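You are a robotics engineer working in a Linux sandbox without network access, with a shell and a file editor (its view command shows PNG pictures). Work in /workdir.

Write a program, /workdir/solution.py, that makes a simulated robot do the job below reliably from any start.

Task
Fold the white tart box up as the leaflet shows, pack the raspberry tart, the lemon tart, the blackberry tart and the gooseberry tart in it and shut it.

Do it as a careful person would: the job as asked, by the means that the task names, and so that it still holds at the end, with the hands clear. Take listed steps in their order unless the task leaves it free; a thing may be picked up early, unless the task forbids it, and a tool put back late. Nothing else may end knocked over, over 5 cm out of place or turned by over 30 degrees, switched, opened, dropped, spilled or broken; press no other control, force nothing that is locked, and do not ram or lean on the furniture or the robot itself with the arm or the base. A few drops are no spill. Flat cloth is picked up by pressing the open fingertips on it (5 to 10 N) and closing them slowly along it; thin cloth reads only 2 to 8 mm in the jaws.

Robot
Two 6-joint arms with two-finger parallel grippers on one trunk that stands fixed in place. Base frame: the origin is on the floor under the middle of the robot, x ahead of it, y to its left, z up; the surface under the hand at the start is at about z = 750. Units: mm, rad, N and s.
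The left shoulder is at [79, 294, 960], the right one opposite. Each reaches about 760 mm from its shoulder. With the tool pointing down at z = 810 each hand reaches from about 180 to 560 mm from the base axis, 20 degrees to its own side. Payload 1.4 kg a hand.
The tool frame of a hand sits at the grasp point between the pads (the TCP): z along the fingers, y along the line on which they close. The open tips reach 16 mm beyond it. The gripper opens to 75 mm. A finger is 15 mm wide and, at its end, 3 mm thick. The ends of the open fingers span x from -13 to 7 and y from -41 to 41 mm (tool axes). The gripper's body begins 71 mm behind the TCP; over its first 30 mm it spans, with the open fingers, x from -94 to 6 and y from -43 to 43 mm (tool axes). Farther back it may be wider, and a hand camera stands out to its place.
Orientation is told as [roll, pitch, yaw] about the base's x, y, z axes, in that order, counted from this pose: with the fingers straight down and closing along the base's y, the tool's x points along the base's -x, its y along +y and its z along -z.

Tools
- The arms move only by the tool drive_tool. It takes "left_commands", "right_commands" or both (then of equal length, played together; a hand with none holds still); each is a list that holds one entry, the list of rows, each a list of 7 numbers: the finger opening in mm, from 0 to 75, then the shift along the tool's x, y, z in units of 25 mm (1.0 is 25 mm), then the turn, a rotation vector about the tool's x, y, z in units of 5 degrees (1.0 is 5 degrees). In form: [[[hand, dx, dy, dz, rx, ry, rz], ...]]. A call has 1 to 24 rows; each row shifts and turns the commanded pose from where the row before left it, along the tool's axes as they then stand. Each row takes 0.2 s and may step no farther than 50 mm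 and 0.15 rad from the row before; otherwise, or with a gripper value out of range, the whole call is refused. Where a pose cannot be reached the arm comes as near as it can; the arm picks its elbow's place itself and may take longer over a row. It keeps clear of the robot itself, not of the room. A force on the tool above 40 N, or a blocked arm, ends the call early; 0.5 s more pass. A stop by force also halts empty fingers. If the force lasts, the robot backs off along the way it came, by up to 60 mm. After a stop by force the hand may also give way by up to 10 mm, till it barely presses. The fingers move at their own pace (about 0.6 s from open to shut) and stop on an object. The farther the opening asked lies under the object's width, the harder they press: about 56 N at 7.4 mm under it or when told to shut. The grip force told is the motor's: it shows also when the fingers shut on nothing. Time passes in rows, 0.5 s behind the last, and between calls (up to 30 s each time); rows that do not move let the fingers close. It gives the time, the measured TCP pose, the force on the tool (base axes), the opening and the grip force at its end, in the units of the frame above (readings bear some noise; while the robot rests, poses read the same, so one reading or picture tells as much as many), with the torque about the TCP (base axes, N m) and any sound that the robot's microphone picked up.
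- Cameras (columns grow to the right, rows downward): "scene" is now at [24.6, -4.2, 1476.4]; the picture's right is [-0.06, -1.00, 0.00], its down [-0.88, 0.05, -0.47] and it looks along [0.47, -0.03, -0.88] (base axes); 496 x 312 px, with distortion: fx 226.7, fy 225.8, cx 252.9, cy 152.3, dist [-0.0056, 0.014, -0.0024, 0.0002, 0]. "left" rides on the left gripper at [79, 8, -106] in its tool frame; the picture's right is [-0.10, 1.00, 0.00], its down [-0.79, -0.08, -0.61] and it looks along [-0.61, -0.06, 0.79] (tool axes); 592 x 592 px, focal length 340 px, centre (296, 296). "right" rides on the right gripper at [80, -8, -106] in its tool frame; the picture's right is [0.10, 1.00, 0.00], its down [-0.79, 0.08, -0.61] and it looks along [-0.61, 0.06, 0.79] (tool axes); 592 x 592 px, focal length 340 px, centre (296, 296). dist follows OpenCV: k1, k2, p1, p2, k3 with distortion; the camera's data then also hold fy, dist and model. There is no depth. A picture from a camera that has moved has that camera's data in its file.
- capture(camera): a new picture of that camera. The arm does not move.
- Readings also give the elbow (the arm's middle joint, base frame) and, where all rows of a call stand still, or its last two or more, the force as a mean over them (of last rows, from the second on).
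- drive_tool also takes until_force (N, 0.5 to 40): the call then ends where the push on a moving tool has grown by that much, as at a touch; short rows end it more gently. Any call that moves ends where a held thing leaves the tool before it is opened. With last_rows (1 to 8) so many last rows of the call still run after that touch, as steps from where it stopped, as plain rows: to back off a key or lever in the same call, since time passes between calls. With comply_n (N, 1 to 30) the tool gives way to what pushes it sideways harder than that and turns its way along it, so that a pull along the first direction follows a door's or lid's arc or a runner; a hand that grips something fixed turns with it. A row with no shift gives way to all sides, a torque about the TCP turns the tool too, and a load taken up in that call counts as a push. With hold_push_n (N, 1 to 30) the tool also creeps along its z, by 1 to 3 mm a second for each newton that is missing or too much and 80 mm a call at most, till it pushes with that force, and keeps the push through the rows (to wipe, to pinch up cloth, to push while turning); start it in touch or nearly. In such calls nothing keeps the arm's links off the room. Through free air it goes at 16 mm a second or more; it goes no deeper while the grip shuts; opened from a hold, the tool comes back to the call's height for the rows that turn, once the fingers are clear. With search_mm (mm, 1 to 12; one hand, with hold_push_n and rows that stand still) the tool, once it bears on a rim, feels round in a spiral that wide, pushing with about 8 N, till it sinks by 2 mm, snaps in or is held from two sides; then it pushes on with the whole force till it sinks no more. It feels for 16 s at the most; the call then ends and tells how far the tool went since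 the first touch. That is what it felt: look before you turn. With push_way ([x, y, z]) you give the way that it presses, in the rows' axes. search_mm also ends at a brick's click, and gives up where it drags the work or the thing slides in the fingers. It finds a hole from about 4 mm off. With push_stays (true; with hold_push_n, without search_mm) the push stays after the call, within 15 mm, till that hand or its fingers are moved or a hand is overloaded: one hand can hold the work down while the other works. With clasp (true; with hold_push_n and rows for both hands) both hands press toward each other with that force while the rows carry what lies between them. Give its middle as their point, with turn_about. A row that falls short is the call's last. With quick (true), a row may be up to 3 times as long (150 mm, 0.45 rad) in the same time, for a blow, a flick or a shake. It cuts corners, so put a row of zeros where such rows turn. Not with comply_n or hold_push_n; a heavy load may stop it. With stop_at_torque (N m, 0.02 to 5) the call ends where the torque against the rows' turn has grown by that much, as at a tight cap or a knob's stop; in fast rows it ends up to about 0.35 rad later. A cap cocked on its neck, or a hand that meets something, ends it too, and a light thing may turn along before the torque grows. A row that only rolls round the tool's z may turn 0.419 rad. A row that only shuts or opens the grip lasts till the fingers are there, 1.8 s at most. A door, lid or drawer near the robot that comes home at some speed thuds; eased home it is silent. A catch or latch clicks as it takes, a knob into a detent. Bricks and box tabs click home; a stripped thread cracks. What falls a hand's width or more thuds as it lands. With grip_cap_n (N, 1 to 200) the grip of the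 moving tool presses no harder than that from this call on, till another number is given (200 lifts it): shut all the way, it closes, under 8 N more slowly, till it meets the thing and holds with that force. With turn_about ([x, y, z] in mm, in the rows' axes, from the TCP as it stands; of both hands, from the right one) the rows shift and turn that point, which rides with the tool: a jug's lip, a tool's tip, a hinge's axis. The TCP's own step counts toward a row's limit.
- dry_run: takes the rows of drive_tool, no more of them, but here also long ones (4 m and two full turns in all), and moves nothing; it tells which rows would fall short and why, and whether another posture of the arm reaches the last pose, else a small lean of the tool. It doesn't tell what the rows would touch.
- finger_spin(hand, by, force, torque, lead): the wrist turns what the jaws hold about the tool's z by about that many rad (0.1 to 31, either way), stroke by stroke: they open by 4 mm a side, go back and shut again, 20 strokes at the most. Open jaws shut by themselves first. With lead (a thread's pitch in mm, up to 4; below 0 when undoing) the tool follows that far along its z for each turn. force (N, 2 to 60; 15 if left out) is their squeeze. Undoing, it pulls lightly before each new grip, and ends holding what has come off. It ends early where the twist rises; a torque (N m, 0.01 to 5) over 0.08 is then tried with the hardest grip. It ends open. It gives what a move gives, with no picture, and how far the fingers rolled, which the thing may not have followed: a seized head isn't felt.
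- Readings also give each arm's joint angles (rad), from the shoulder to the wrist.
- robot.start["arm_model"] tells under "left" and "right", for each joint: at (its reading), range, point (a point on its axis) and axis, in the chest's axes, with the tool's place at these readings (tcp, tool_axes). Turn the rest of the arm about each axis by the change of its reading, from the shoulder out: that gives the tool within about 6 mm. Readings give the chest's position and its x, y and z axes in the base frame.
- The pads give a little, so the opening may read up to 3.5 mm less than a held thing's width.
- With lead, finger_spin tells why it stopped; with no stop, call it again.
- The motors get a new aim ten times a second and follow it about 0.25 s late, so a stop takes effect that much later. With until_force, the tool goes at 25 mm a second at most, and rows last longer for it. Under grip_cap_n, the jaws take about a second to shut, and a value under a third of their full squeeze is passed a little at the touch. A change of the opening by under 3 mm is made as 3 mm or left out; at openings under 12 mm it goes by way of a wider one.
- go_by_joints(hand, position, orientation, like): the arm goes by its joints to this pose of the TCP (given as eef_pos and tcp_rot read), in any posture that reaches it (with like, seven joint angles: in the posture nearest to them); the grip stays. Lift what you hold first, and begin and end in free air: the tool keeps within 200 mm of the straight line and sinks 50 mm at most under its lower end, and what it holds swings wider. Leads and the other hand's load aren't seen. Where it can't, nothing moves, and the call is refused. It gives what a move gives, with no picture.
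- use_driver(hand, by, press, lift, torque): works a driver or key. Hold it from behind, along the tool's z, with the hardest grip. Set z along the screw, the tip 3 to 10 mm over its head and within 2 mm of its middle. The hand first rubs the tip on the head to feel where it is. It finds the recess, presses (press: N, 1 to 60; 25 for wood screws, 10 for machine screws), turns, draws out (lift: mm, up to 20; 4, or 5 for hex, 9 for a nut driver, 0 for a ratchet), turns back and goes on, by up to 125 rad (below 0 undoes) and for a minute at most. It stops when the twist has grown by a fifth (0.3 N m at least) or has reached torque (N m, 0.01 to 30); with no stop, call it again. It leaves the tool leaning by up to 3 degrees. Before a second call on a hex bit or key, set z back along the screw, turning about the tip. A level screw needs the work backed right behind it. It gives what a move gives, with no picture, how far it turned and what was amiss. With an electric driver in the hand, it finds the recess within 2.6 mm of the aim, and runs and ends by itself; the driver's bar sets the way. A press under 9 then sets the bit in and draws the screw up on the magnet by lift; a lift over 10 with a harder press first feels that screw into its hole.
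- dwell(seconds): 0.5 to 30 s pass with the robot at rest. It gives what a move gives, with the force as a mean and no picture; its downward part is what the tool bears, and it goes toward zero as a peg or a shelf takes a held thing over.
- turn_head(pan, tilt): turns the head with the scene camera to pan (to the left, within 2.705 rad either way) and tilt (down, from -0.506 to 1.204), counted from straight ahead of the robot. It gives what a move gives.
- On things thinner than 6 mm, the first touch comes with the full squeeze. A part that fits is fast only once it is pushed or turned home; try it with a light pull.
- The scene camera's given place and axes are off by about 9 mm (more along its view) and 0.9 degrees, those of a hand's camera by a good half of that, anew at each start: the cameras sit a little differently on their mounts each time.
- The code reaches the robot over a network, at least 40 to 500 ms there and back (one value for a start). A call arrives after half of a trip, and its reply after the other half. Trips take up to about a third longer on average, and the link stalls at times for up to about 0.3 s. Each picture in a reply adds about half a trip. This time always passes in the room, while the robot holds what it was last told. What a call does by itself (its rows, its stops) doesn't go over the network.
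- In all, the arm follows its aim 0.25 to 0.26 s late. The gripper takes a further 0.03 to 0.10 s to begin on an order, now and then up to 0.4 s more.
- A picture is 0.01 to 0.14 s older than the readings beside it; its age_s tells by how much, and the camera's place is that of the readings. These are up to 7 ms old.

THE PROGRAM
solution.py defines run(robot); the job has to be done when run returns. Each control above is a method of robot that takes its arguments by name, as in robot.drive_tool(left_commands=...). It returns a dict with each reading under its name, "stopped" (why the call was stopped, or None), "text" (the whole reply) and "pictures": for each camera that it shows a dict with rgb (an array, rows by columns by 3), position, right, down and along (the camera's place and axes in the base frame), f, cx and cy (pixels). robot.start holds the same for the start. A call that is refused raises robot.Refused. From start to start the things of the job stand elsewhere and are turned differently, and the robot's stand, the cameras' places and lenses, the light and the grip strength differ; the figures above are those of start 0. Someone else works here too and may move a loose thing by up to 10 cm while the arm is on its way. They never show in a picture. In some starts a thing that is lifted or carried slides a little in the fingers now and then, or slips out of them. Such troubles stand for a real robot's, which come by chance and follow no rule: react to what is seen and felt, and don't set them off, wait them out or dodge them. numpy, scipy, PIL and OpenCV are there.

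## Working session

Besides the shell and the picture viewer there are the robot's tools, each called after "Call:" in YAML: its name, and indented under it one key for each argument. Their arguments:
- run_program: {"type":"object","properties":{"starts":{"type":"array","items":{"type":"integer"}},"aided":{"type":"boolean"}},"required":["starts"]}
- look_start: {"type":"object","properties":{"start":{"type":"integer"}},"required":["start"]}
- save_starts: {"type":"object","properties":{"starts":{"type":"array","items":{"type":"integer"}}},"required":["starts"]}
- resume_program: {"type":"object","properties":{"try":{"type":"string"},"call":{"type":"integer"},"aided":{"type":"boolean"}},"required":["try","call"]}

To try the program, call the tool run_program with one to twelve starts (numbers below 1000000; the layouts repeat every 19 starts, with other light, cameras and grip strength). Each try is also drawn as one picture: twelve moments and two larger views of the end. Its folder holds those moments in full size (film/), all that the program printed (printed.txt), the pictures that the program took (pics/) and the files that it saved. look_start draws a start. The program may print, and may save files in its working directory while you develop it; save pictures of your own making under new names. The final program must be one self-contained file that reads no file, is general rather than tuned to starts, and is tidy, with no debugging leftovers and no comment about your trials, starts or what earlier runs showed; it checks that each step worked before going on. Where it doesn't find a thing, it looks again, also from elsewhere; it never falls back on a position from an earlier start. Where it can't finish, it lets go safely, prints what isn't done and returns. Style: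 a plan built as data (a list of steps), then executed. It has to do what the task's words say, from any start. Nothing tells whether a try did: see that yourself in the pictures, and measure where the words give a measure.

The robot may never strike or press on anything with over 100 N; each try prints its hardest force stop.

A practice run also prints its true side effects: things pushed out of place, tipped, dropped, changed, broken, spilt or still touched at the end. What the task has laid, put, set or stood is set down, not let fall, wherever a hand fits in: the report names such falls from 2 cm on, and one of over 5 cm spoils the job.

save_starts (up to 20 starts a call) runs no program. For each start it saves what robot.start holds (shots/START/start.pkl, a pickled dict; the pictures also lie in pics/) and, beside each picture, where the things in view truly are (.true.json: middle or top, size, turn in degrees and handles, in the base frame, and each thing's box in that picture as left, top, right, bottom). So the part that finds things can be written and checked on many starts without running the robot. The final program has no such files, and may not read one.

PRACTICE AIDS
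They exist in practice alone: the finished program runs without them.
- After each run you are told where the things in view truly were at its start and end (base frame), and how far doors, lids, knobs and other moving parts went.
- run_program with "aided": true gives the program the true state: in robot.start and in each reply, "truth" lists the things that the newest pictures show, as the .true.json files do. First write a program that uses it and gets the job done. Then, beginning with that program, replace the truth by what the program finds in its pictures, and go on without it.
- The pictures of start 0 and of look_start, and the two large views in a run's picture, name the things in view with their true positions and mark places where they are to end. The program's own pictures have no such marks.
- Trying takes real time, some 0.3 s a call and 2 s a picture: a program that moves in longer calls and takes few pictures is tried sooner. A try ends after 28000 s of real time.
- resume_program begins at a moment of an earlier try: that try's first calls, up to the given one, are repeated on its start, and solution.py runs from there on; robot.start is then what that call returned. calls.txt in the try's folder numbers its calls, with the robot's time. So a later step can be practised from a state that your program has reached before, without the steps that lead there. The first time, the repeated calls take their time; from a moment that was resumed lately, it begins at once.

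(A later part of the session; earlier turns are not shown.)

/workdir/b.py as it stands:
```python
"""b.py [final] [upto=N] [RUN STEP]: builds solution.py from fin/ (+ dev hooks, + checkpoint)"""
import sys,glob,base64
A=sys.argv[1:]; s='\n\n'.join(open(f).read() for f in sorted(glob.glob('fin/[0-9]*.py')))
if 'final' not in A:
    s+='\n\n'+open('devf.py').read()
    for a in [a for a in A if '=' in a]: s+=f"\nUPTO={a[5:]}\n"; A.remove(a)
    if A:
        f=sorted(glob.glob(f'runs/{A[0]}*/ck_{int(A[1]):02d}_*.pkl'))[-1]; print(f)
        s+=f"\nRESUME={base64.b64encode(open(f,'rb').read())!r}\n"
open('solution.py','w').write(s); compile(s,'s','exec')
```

```bash
cd /workdir; ls; wc -l fin/* devf.py b.py
```

```text
b.py
core.py
crease.py
crease_old.py
crop.py
devf.py
errfit.py
exp.py
exp_law.py
fake.py
fin
fitall.py
fits.pkl
hem.py
k2.py
k3.py
k4.py
k5.py
k6.py
k7.py
k8.py
k9.py
kfit.py
l2
last.py
lay.py
ld.py
lg
lib0.py
lib1.py
m1.py
m2.py
m3.py
m4.py
m5.py
m6.py
m7.py
maps.py
mk.sh
mkx.py
mont.py
old_vision.py
pics
q.py
runs
s1.py
s10.py
s2.py
s3.py
s4.py
s5.py
s6.py
s7.py
s8.py
s9.py
shots
sim.py
solution.py
src
start0
t1.py
t10.py
t2.py
t3.py
t4.py
t5.py
t6.py
t7.py
t8.py
t9.py
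tartpics.py
u1.py
v
vis.py
vt.py
x
   236 fin/1_chain.py
   132 fin/2_card.py
   291 fin/3_vision.py
   110 fin/4_room.py
   126 fin/5_arm.py
   250 fin/6_rig.py
   213 fin/7_holds.py
   578 fin/8_steps.py
    72 fin/9_plan.py
   109 devf.py
    10 b.py
  2127 total
```

```bash
cd /workdir; cat fin/1_chain.py fin/2_card.py
```

```text
"""Folds the tart box as its leaflet shows, packs the four tarts in it and shuts the lid. Units: mm, N, s."""
import re
from collections import namedtuple
from contextlib import suppress
from copy import copy
from itertools import permutations, product

import cv2
import numpy as np
from scipy.ndimage import distance_transform_edt, map_coordinates
from scipy.optimize import least_squares
from scipy.spatial.transform import Rotation

HANDS = ("left", "right")
OTHER = {"left": "right", "right": "left"}
TABLE = 750.0
CARD = 3.0
DOWN = np.diag([-1.0, 1.0, -1.0])
TIP = np.array([1.0, 0.0, 16.0])
EX, EY, EZ = np.eye(3)


class Trouble(Exception):
    """Something has not gone as it should."""


# ---------------------------------------------------------------- poses and kinematics


def turn(vector):
    """The rotation matrix of a rotation vector."""
    x, y, z = vector
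    angle = np.sqrt(x * x + y * y + z * z)
    if angle < 1e-9:
        return np.eye(3)
    k = np.array([[0, -z, y], [z, 0, -x], [-y, x, 0]]) / angle
    return np.eye(3) + np.sin(angle) * k + (1 - np.cos(angle)) * k @ k


def about(axis, degrees):
    return turn(np.asarray(axis, float) * np.radians(degrees))


def rotvec(matrix):
    return Rotation.from_matrix(matrix).as_rotvec()


def orthonormal(matrix):
    u, _, vt = np.linalg.svd(matrix)
    return u @ vt


def sin(degrees):
    return np.sin(np.radians(degrees))


def cos(degrees):
    return np.cos(np.radians(degrees))


def attitude(yaw, lean=0.0):
    """A hand that points down. At yaw 0 it closes along Y with its camera at -X; lean lowers the camera's side."""
    return about(EZ, yaw) @ about(EY, -lean) @ DOWN


def hand_balls(width):
    """The hand as balls (x, y, z, radius) in the tool frame."""
    finger = [(1, 1, 12, 4), (-3, 2, 0, 7), (-1, 4, -16, 7), (-16, 4, -14, 8), (-2, 6, -34, 9), (-22, 7, -32, 10),
              (-38, 7, -36, 9), (-3, 10, -54, 10), (-28, 10, -54, 12), (-56, 10, -54, 11), (-84, 10, -60, 11)]
    balls = [(x, side * (y + width / 2), z, radius) for x, y, z, radius in finger for side in (-1, 1)]
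    balls += [(x, y, -80, 17) for x in (-10, -44, -78) for y in (-28, 0, 28)]
    balls += [(-44, 0, z, 31) for z in (-112, -140, -168)] + [(15, 0, -122, 9), (45, 0, -120, 9), (79, 0, -112, 21)]
    return np.array(balls, float)


def gap_between(a, b):
    """The least distance between two sets of balls."""
    apart = np.linalg.norm(a[..., :, None, :3] - b[..., None, :, :3], axis=-1)
    return (apart - a[..., :, None, 3] - b[..., None, :, 3]).min((-1, -2))


class Frame:
    """A place on the table: x, y and the turn in degrees."""

    def __init__(self, x, y, yaw):
        self.values = np.array([x, y, yaw], float)
        self.origin, self.rotation = np.array([x, y, TABLE]), about(EZ, yaw)

    def world(self, points):
        return np.asarray(points, float) @ self.rotation.T + self.origin

    def local(self, points):
        return (np.asarray(points, float) - self.origin) @ self.rotation

    def distance(self, other):
        """About how far a corner of the box goes from one place to the other."""
        change = self.values - other.values
        return np.hypot(*change[:2]) + 2 * abs(change[2])


WORLD = Frame(0, 0, 0)


class Pose:
    """The middle of the finger tips, the hand's rotation, its opening and the force that it pushes with."""

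    def __init__(self, tip, rotation, width=0.0, push=(0, 0, 0)):
        self.tip, self.rotation = np.array(tip, float), rotation
        self.width, self.push = float(width), np.array(push, float)

    def but(self, tip=None, width=None, push=None, shift=(0, 0, 0)):
        return Pose(np.add(self.tip if tip is None else tip, shift), self.rotation,
                    self.width if width is None else width, self.push if push is None else push)

    def back(self, length):
        """The same pose, drawn back along the fingers."""
        return self.but(shift=-length * self.rotation[:, 2])

    def toward(self, other, share):
        rotation = self.rotation @ turn(rotvec(self.rotation.T @ other.rotation) * share)
        return Pose(self.tip + (other.tip - self.tip) * share, rotation,
                    self.width + (other.width - self.width) * share, self.push + (other.push - self.push) * share)

    def seen_from(self, frame, own):
        """This pose of the frame own, told in another frame."""
        change = frame.rotation.T @ own.rotation
        return Pose(frame.local(own.world(self.tip)), change @ self.rotation, self.width, change @ self.push)

    def balls(self):
        balls = hand_balls(self.width + 3)
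        balls[:, :3] = (balls[:, :3] - TIP) @ self.rotation.T + self.tip
        return balls


def read_pose(reply, hand):
    rotation = Rotation.from_euler("xyz", reply[hand + "_tcp_rot"]).as_matrix() @ DOWN
    return np.array(reply[hand + "_eef_pos"], float), rotation


class Chain:
    """The kinematics of one arm as its motors read it."""

    JOINTS = [0, 1, 3, 4, 5, 6]
    # The give of each joint in rad per N m: in its motor, which the readings show, and behind it, which they don't.
    GIVE = np.array([1 / 300] * 3 + [1 / 11] * 3)
    HIDDEN_GIVE = np.array([0.0012, 0.0012, 0.0016, 0.0065, 0.0065, 0.0065])
    # How far friction lets each joint trail its command.
    FRICTION = np.array([0.0005, 0.003, 0.003, 0.008, 0.009, 0.009])

    def __init__(self, start, hand):
        model = start["arm_model"][hand]
        axes, origin = np.array(start["chest axes"]).T, np.array(start["chest position"])
        self.at = np.array(model["at"])[self.JOINTS]
        self.limits = np.array(model["range"])[self.JOINTS]
        self.limits[2, 0] = 0.4
        self.points = np.array(model["point"])[self.JOINTS] @ axes.T + origin
        self.axes = np.array(model["axis"])[self.JOINTS] @ axes.T
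        self.axes /= np.linalg.norm(self.axes, axis=1)[:, None]
        self.skews = np.cross(np.eye(3), self.axes[:, None])
        self.tcp = axes @ np.array(model["tcp"]) + origin
        self.tool = orthonormal(axes @ np.array(model["tool_axes"]).T)

    def forward(self, q):
        """TCP position and rotation, and each joint's point and axis, for one posture or many."""
        angles = (q - self.at)[..., None, None]
        turns = np.eye(3) + np.sin(angles) * self.skews + (1 - np.cos(angles)) * (self.skews @ self.skews)
        rotation, shift = np.eye(3), np.zeros(3)
        points, axes = np.empty(q.shape + (3,)), np.empty(q.shape + (3,))
        for i in range(6):
            points[..., i, :], axes[..., i, :] = rotation @ self.points[i] + shift, rotation @ self.axes[i]
            rotation = rotation @ turns[..., i, :, :]
            shift = points[..., i, :] - rotation @ self.points[i]
        return rotation @ self.tcp + shift, rotation @ self.tool, points, axes

    def step(self, q, to):
        """The TCP's shift and turn from one posture to another, in the tool's axes."""
        (start, end), (axes, rotation) = self.forward(np.array([q, to]))[:2]
        return np.r_[(end - start) @ axes, rotvec(axes.T @ rotation)]

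    def inverse(self, position, rotation, q):
        """The joint angles near q for a TCP pose, or None."""
        q = np.array(q, float)
        for _ in range(25):
            p, r, points, axes = self.forward(q)
            miss = np.r_[(position - p) / 200, rotvec(rotation @ r.T)]
            if np.abs(miss).max() < 2e-4:
                return q
            jac = np.r_[np.cross(axes, p - points).T / 200, axes.T]
            step = np.linalg.solve(jac.T @ jac + 1e-4 * np.eye(6), jac.T @ miss)
            q += step * min(1.0, 0.5 / np.abs(step).max())
            q[2] = max(q[2], 0.3)
        return None

    def postures(self, positions, rotations):
        """The joint angles for many TCP poses at once, in closed form."""
        tcp, tool, points, axes = self.forward(np.zeros(6))
        side = axes[0, 2]
        centre = np.array([points[5, 0], points[0, 1], points[5, 2]])
        upper, fore, last = points[2] - points[1], points[3] - points[2], centre[2] - points[3, 2]
        wrist = positions + rotations @ (tool.T @ (centre - tcp))
        out = wrist - points[0]
        azimuth = np.arctan2(out[..., 1], out[..., 0])
        c, s = np.cos(azimuth)[..., None], np.sin(azimuth)[..., None]
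        ahead, up = c * rotations[..., 0, :] + s * rotations[..., 1, :], rotations[..., 2, :]
        sideways = side * (c * rotations[..., 1, :] - s * rotations[..., 0, :])
        pitch = np.arctan2(ahead[..., 2], up[..., 2]) % (2 * np.pi)
        roll = np.arctan2(up[..., 0] * np.sin(pitch) - ahead[..., 0] * np.cos(pitch),
                          ahead[..., 1] * np.cos(pitch) - up[..., 1] * np.sin(pitch))
        roll = (np.pi - side * (np.pi / 2 + roll)) % (2 * np.pi) - np.pi
        far = np.hypot(out[..., 0], out[..., 1]) - last * np.sin(pitch) - (points[1, 0] - points[0, 0])
        high = wrist[..., 2] - last * np.cos(pitch) - points[1, 2]
        a, b = np.hypot(upper[0], upper[2]), np.hypot(fore[0], fore[2])
        bend = np.arccos(np.clip((far ** 2 + high ** 2 - a * a - b * b) / (2 * a * b), -1, 1))
        shoulder = np.arctan2(far, high) - np.arctan2(b * np.sin(bend), a + b * np.cos(bend))
        elbow = bend - np.arctan2(fore[0], fore[2])
        swing = np.arccos(np.clip(sideways[..., 2], -1, 1))
        return np.stack([azimuth * side, shoulder, elbow, pitch - shoulder - elbow, swing, roll], -1)

    def room(self, q):
        """How far the joints are from their nearest stop, or from the stretched elbow."""
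        return np.minimum(q - self.limits[:, 0], self.limits[:, 1] - q).min(-1)

    def effort(self, q, push):
        """The joints' torques with which the finger tips push with this force."""
        position, rotation, points, axes = self.forward(q)
        return np.cross(axes, position + rotation @ TIP - points) @ push / 1000

    def weight(self, q):
        """The torque of the links' weight on each joint."""
        _, rotation, points, axes = self.forward(q)
        centres = [points[1:3].mean(0), points[2:4].mean(0), points[4], points[5] + rotation[:, 2] * 45]
        torque = np.zeros(6)
        for centre, mass, last in zip(centres, (1.5, 1.0, 0.8, 0.75), (2, 3, 4, 6)):
            arm = centre - points[:last]
            torque[:last] += mass * 9.81e-3 * (arm[:, 0] * axes[:last, 1] - arm[:, 1] * axes[:last, 0])
        return torque
# ---------------------------------------------------------------- the card
# The box frame has its origin on the table under the middle of the base, Y toward the double front wall and
# Z up; the far side is at +X. All measures are those of the flat blank.


def oblong(x0, x1, y0, y1):
    return [(x0, y0), (x1, y0), (x1, y1), (x0, y1)]


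def edge_samples(polygon, step=4.0):
    """Points along a convex polygon in the middle of the card, and their normals out of it."""
    corners = np.c_[polygon, np.full(len(polygon), CARD / 2)]
    samples = []
    for a, b in zip(corners, np.roll(corners, -1, 0)):
        length = np.linalg.norm(b - a)
        if length >= 8:
            normal = np.cross(b - a, EZ) / length
            normal *= np.sign(normal @ (a - corners.mean(0)))
            shares = np.linspace(2, length - 2, max(2, int(length / step))) / length
            samples += [(a + (b - a) * share, normal) for share in shares]
    return np.array(samples)


def half_planes(polygon):
    """The edges of a convex polygon as eight rows (normal, distance), some of them twice."""
    corners = np.array(polygon, float)
    normals = (np.roll(corners, -1, 0) - corners) @ [[0, -1], [1, 0]]
    normals /= np.linalg.norm(normals, axis=1)[:, None] * np.sign(normals[0] @ (corners[0] - corners.mean(0)))
    return np.resize(np.c_[normals, (normals * corners).sum(1)], (8, 3))


class Panel:
    """A stiff part of the card: the panel that it hangs on, the middle of its crease and the way out from it."""

    def __init__(self, parent, hinge, out, *pieces):
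        self.parent, self.hinge, self.out = parent, np.r_[hinge, CARD / 2], np.r_[out, 0.0]
        self.axis, self.pieces = np.cross(self.out, EZ), [np.array(piece, float) for piece in pieces]
        self.length = max(((piece - hinge) @ out).max() for piece in self.pieces)
        self.samples = np.concatenate([edge_samples(piece) for piece in pieces])


def make_panels():
    front_ear = np.array([(89.5, 88), (134, 88), (134, 127), (124, 147.2), (89.5, 147.2)])
    back_ear = np.array([(89.5, -88), (134, -88), (134, -124), (124, -144.6), (89.5, -144.6)])
    wing = np.array([(81.5, -147), (90, -148.7), (97, -153), (110, -168), (123, -192), (123, -291), (81.5, -308.5)])
    inner_wall = [(-84, 147.3), (84, 147.3), (81.3, 193.6), (-81.3, 193.6)]
    tabs = oblong(-62, -32.5, 193.6, 196.4), oblong(32.5, 62, 193.6, 196.4)
    panels = {
        "base": Panel(None, (0, 0), (0, 0), oblong(-86.5, 86.5, -91.7, 91.6)),
        "front wall": Panel("base", (0, 91.6), (0, 1), oblong(-86.5, 86.5, 91.6, 140.5)),
        "wall top": Panel("front wall", (0, 140.5), (0, 1), oblong(-84, 84, 140.5, 147.3)),
        "inner wall": Panel("wall top", (0, 147.3), (0, 1), inner_wall, *tabs),
        "back wall": Panel("base", (0, -91.7), (0, -1), oblong(-86.5, 86.5, -140.8, -91.7)),
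        "lid": Panel("back wall", (0, -140.8), (0, -1), oblong(-81.5, 81.5, -314, -140.8)),
        "flap": Panel("lid", (0, -314), (0, -1), [(-76, -314), (76, -314), (66, -355), (-66, -355)]),
    }
    for name, x in (("far", 1), ("near", -1)):
        side = f"{name} side"
        panels[side] = Panel("base", (86.5 * x, 0), (x, 0), oblong(86.5 * x, 135.6 * x, -88, 88))
        panels[f"{name} front ear"] = Panel(side, (110 * x, 88), (0, 1), front_ear * [x, 1])
        panels[f"{name} back ear"] = Panel(side, (110 * x, -88), (0, -1), back_ear * [x, 1])
        panels[f"{name} wing"] = Panel("lid", (81.5 * x, -240), (x, 0), wing * [x, 1])
    return panels


PANELS = make_panels()
SIDES = ("far side", "near side")
PIECES = [name for name, panel in PANELS.items() for _ in panel.pieces]
PIECE_EDGES = np.array([half_planes(piece) for panel in PANELS.values() for piece in panel.pieces])
OWNERS = np.array([name for name, panel in PANELS.items() for _ in panel.samples])


def family(name):
    """A panel and all that hang on it."""
    return [name] + [kin for child, panel in PANELS.items() if panel.parent == name for kin in family(child)]


def rest_after(angle):
    """The angle that a crease springs back to when it has been held at this one."""
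    return max(0.0, 0.64 * (angle - 12))


class Shape:
    """The card with its creases at given angles in degrees."""

    def __init__(self, angles):
        self.angles = {name: float(angles.get(name, 0.0)) for name in PANELS}
        self.places = {"base": (np.eye(3), np.zeros(3))}
        for name, panel in PANELS.items():
            if panel.parent:
                rotation, shift = self.places[panel.parent]
                fold = about(panel.axis, self.angles[name])
                self.places[name] = rotation @ fold, rotation @ (panel.hinge - fold @ panel.hinge) + shift

    def __getitem__(self, name):
        return self.angles[name]

    def but(self, changes):
        return Shape({**self.angles, **changes})

    def point(self, name, flat):
        """Where a point of the flat blank has got to."""
        rotation, shift = self.places[name]
        return np.asarray(flat, float) @ rotation.T + shift

    def solids(self):
        """The corners of each piece's two faces."""
        for name, panel in PANELS.items():
            for piece in panel.pieces:
                yield [self.point(name, np.c_[piece, np.full(len(piece), z)]) for z in (0.0, CARD)]

    def edges(self):
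        """For all edge samples: the point, the way out of the panel and the panel's normal."""
        parts = [(self.point(name, panel.samples[:, 0]), panel.samples[:, 1] @ self.places[name][0].T,
                  np.tile(self.places[name][0][:, 2], (len(panel.samples), 1))) for name, panel in PANELS.items()]
        return [np.concatenate(part) for part in zip(*parts)]

    def motion(self, crease, points, owners):
        """How points of the card move for a degree more at a crease."""
        panel = PANELS[crease]
        way = np.cross(self.places[crease][0] @ panel.axis, points - self.point(crease, panel.hinge))
        return np.radians(way) * np.isin(owners, family(crease))[:, None]

    def gap(self, balls, skip=()):
        """The least distance of balls from the table and from the panels that are not skipped."""
        kept = [i for i, name in enumerate(PIECES) if name not in skip]
        rotations, shifts = map(np.array, zip(*(self.places[PIECES[i]] for i in kept)))
        local = (balls[..., None, :, :3] - shifts[:, None]) @ rotations
        edges = PIECE_EDGES[kept]
        beside = (local[..., :2] @ edges[..., :2].transpose(0, 2, 1) - edges[:, None, :, 2]).max(-1)
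        apart = np.hypot(np.maximum(beside, 0), np.maximum(np.abs(local[..., 2] - CARD / 2) - CARD / 2, 0))
        return (np.minimum(apart.min(-2), balls[..., 2]) - balls[..., 3]).min(-1)
```

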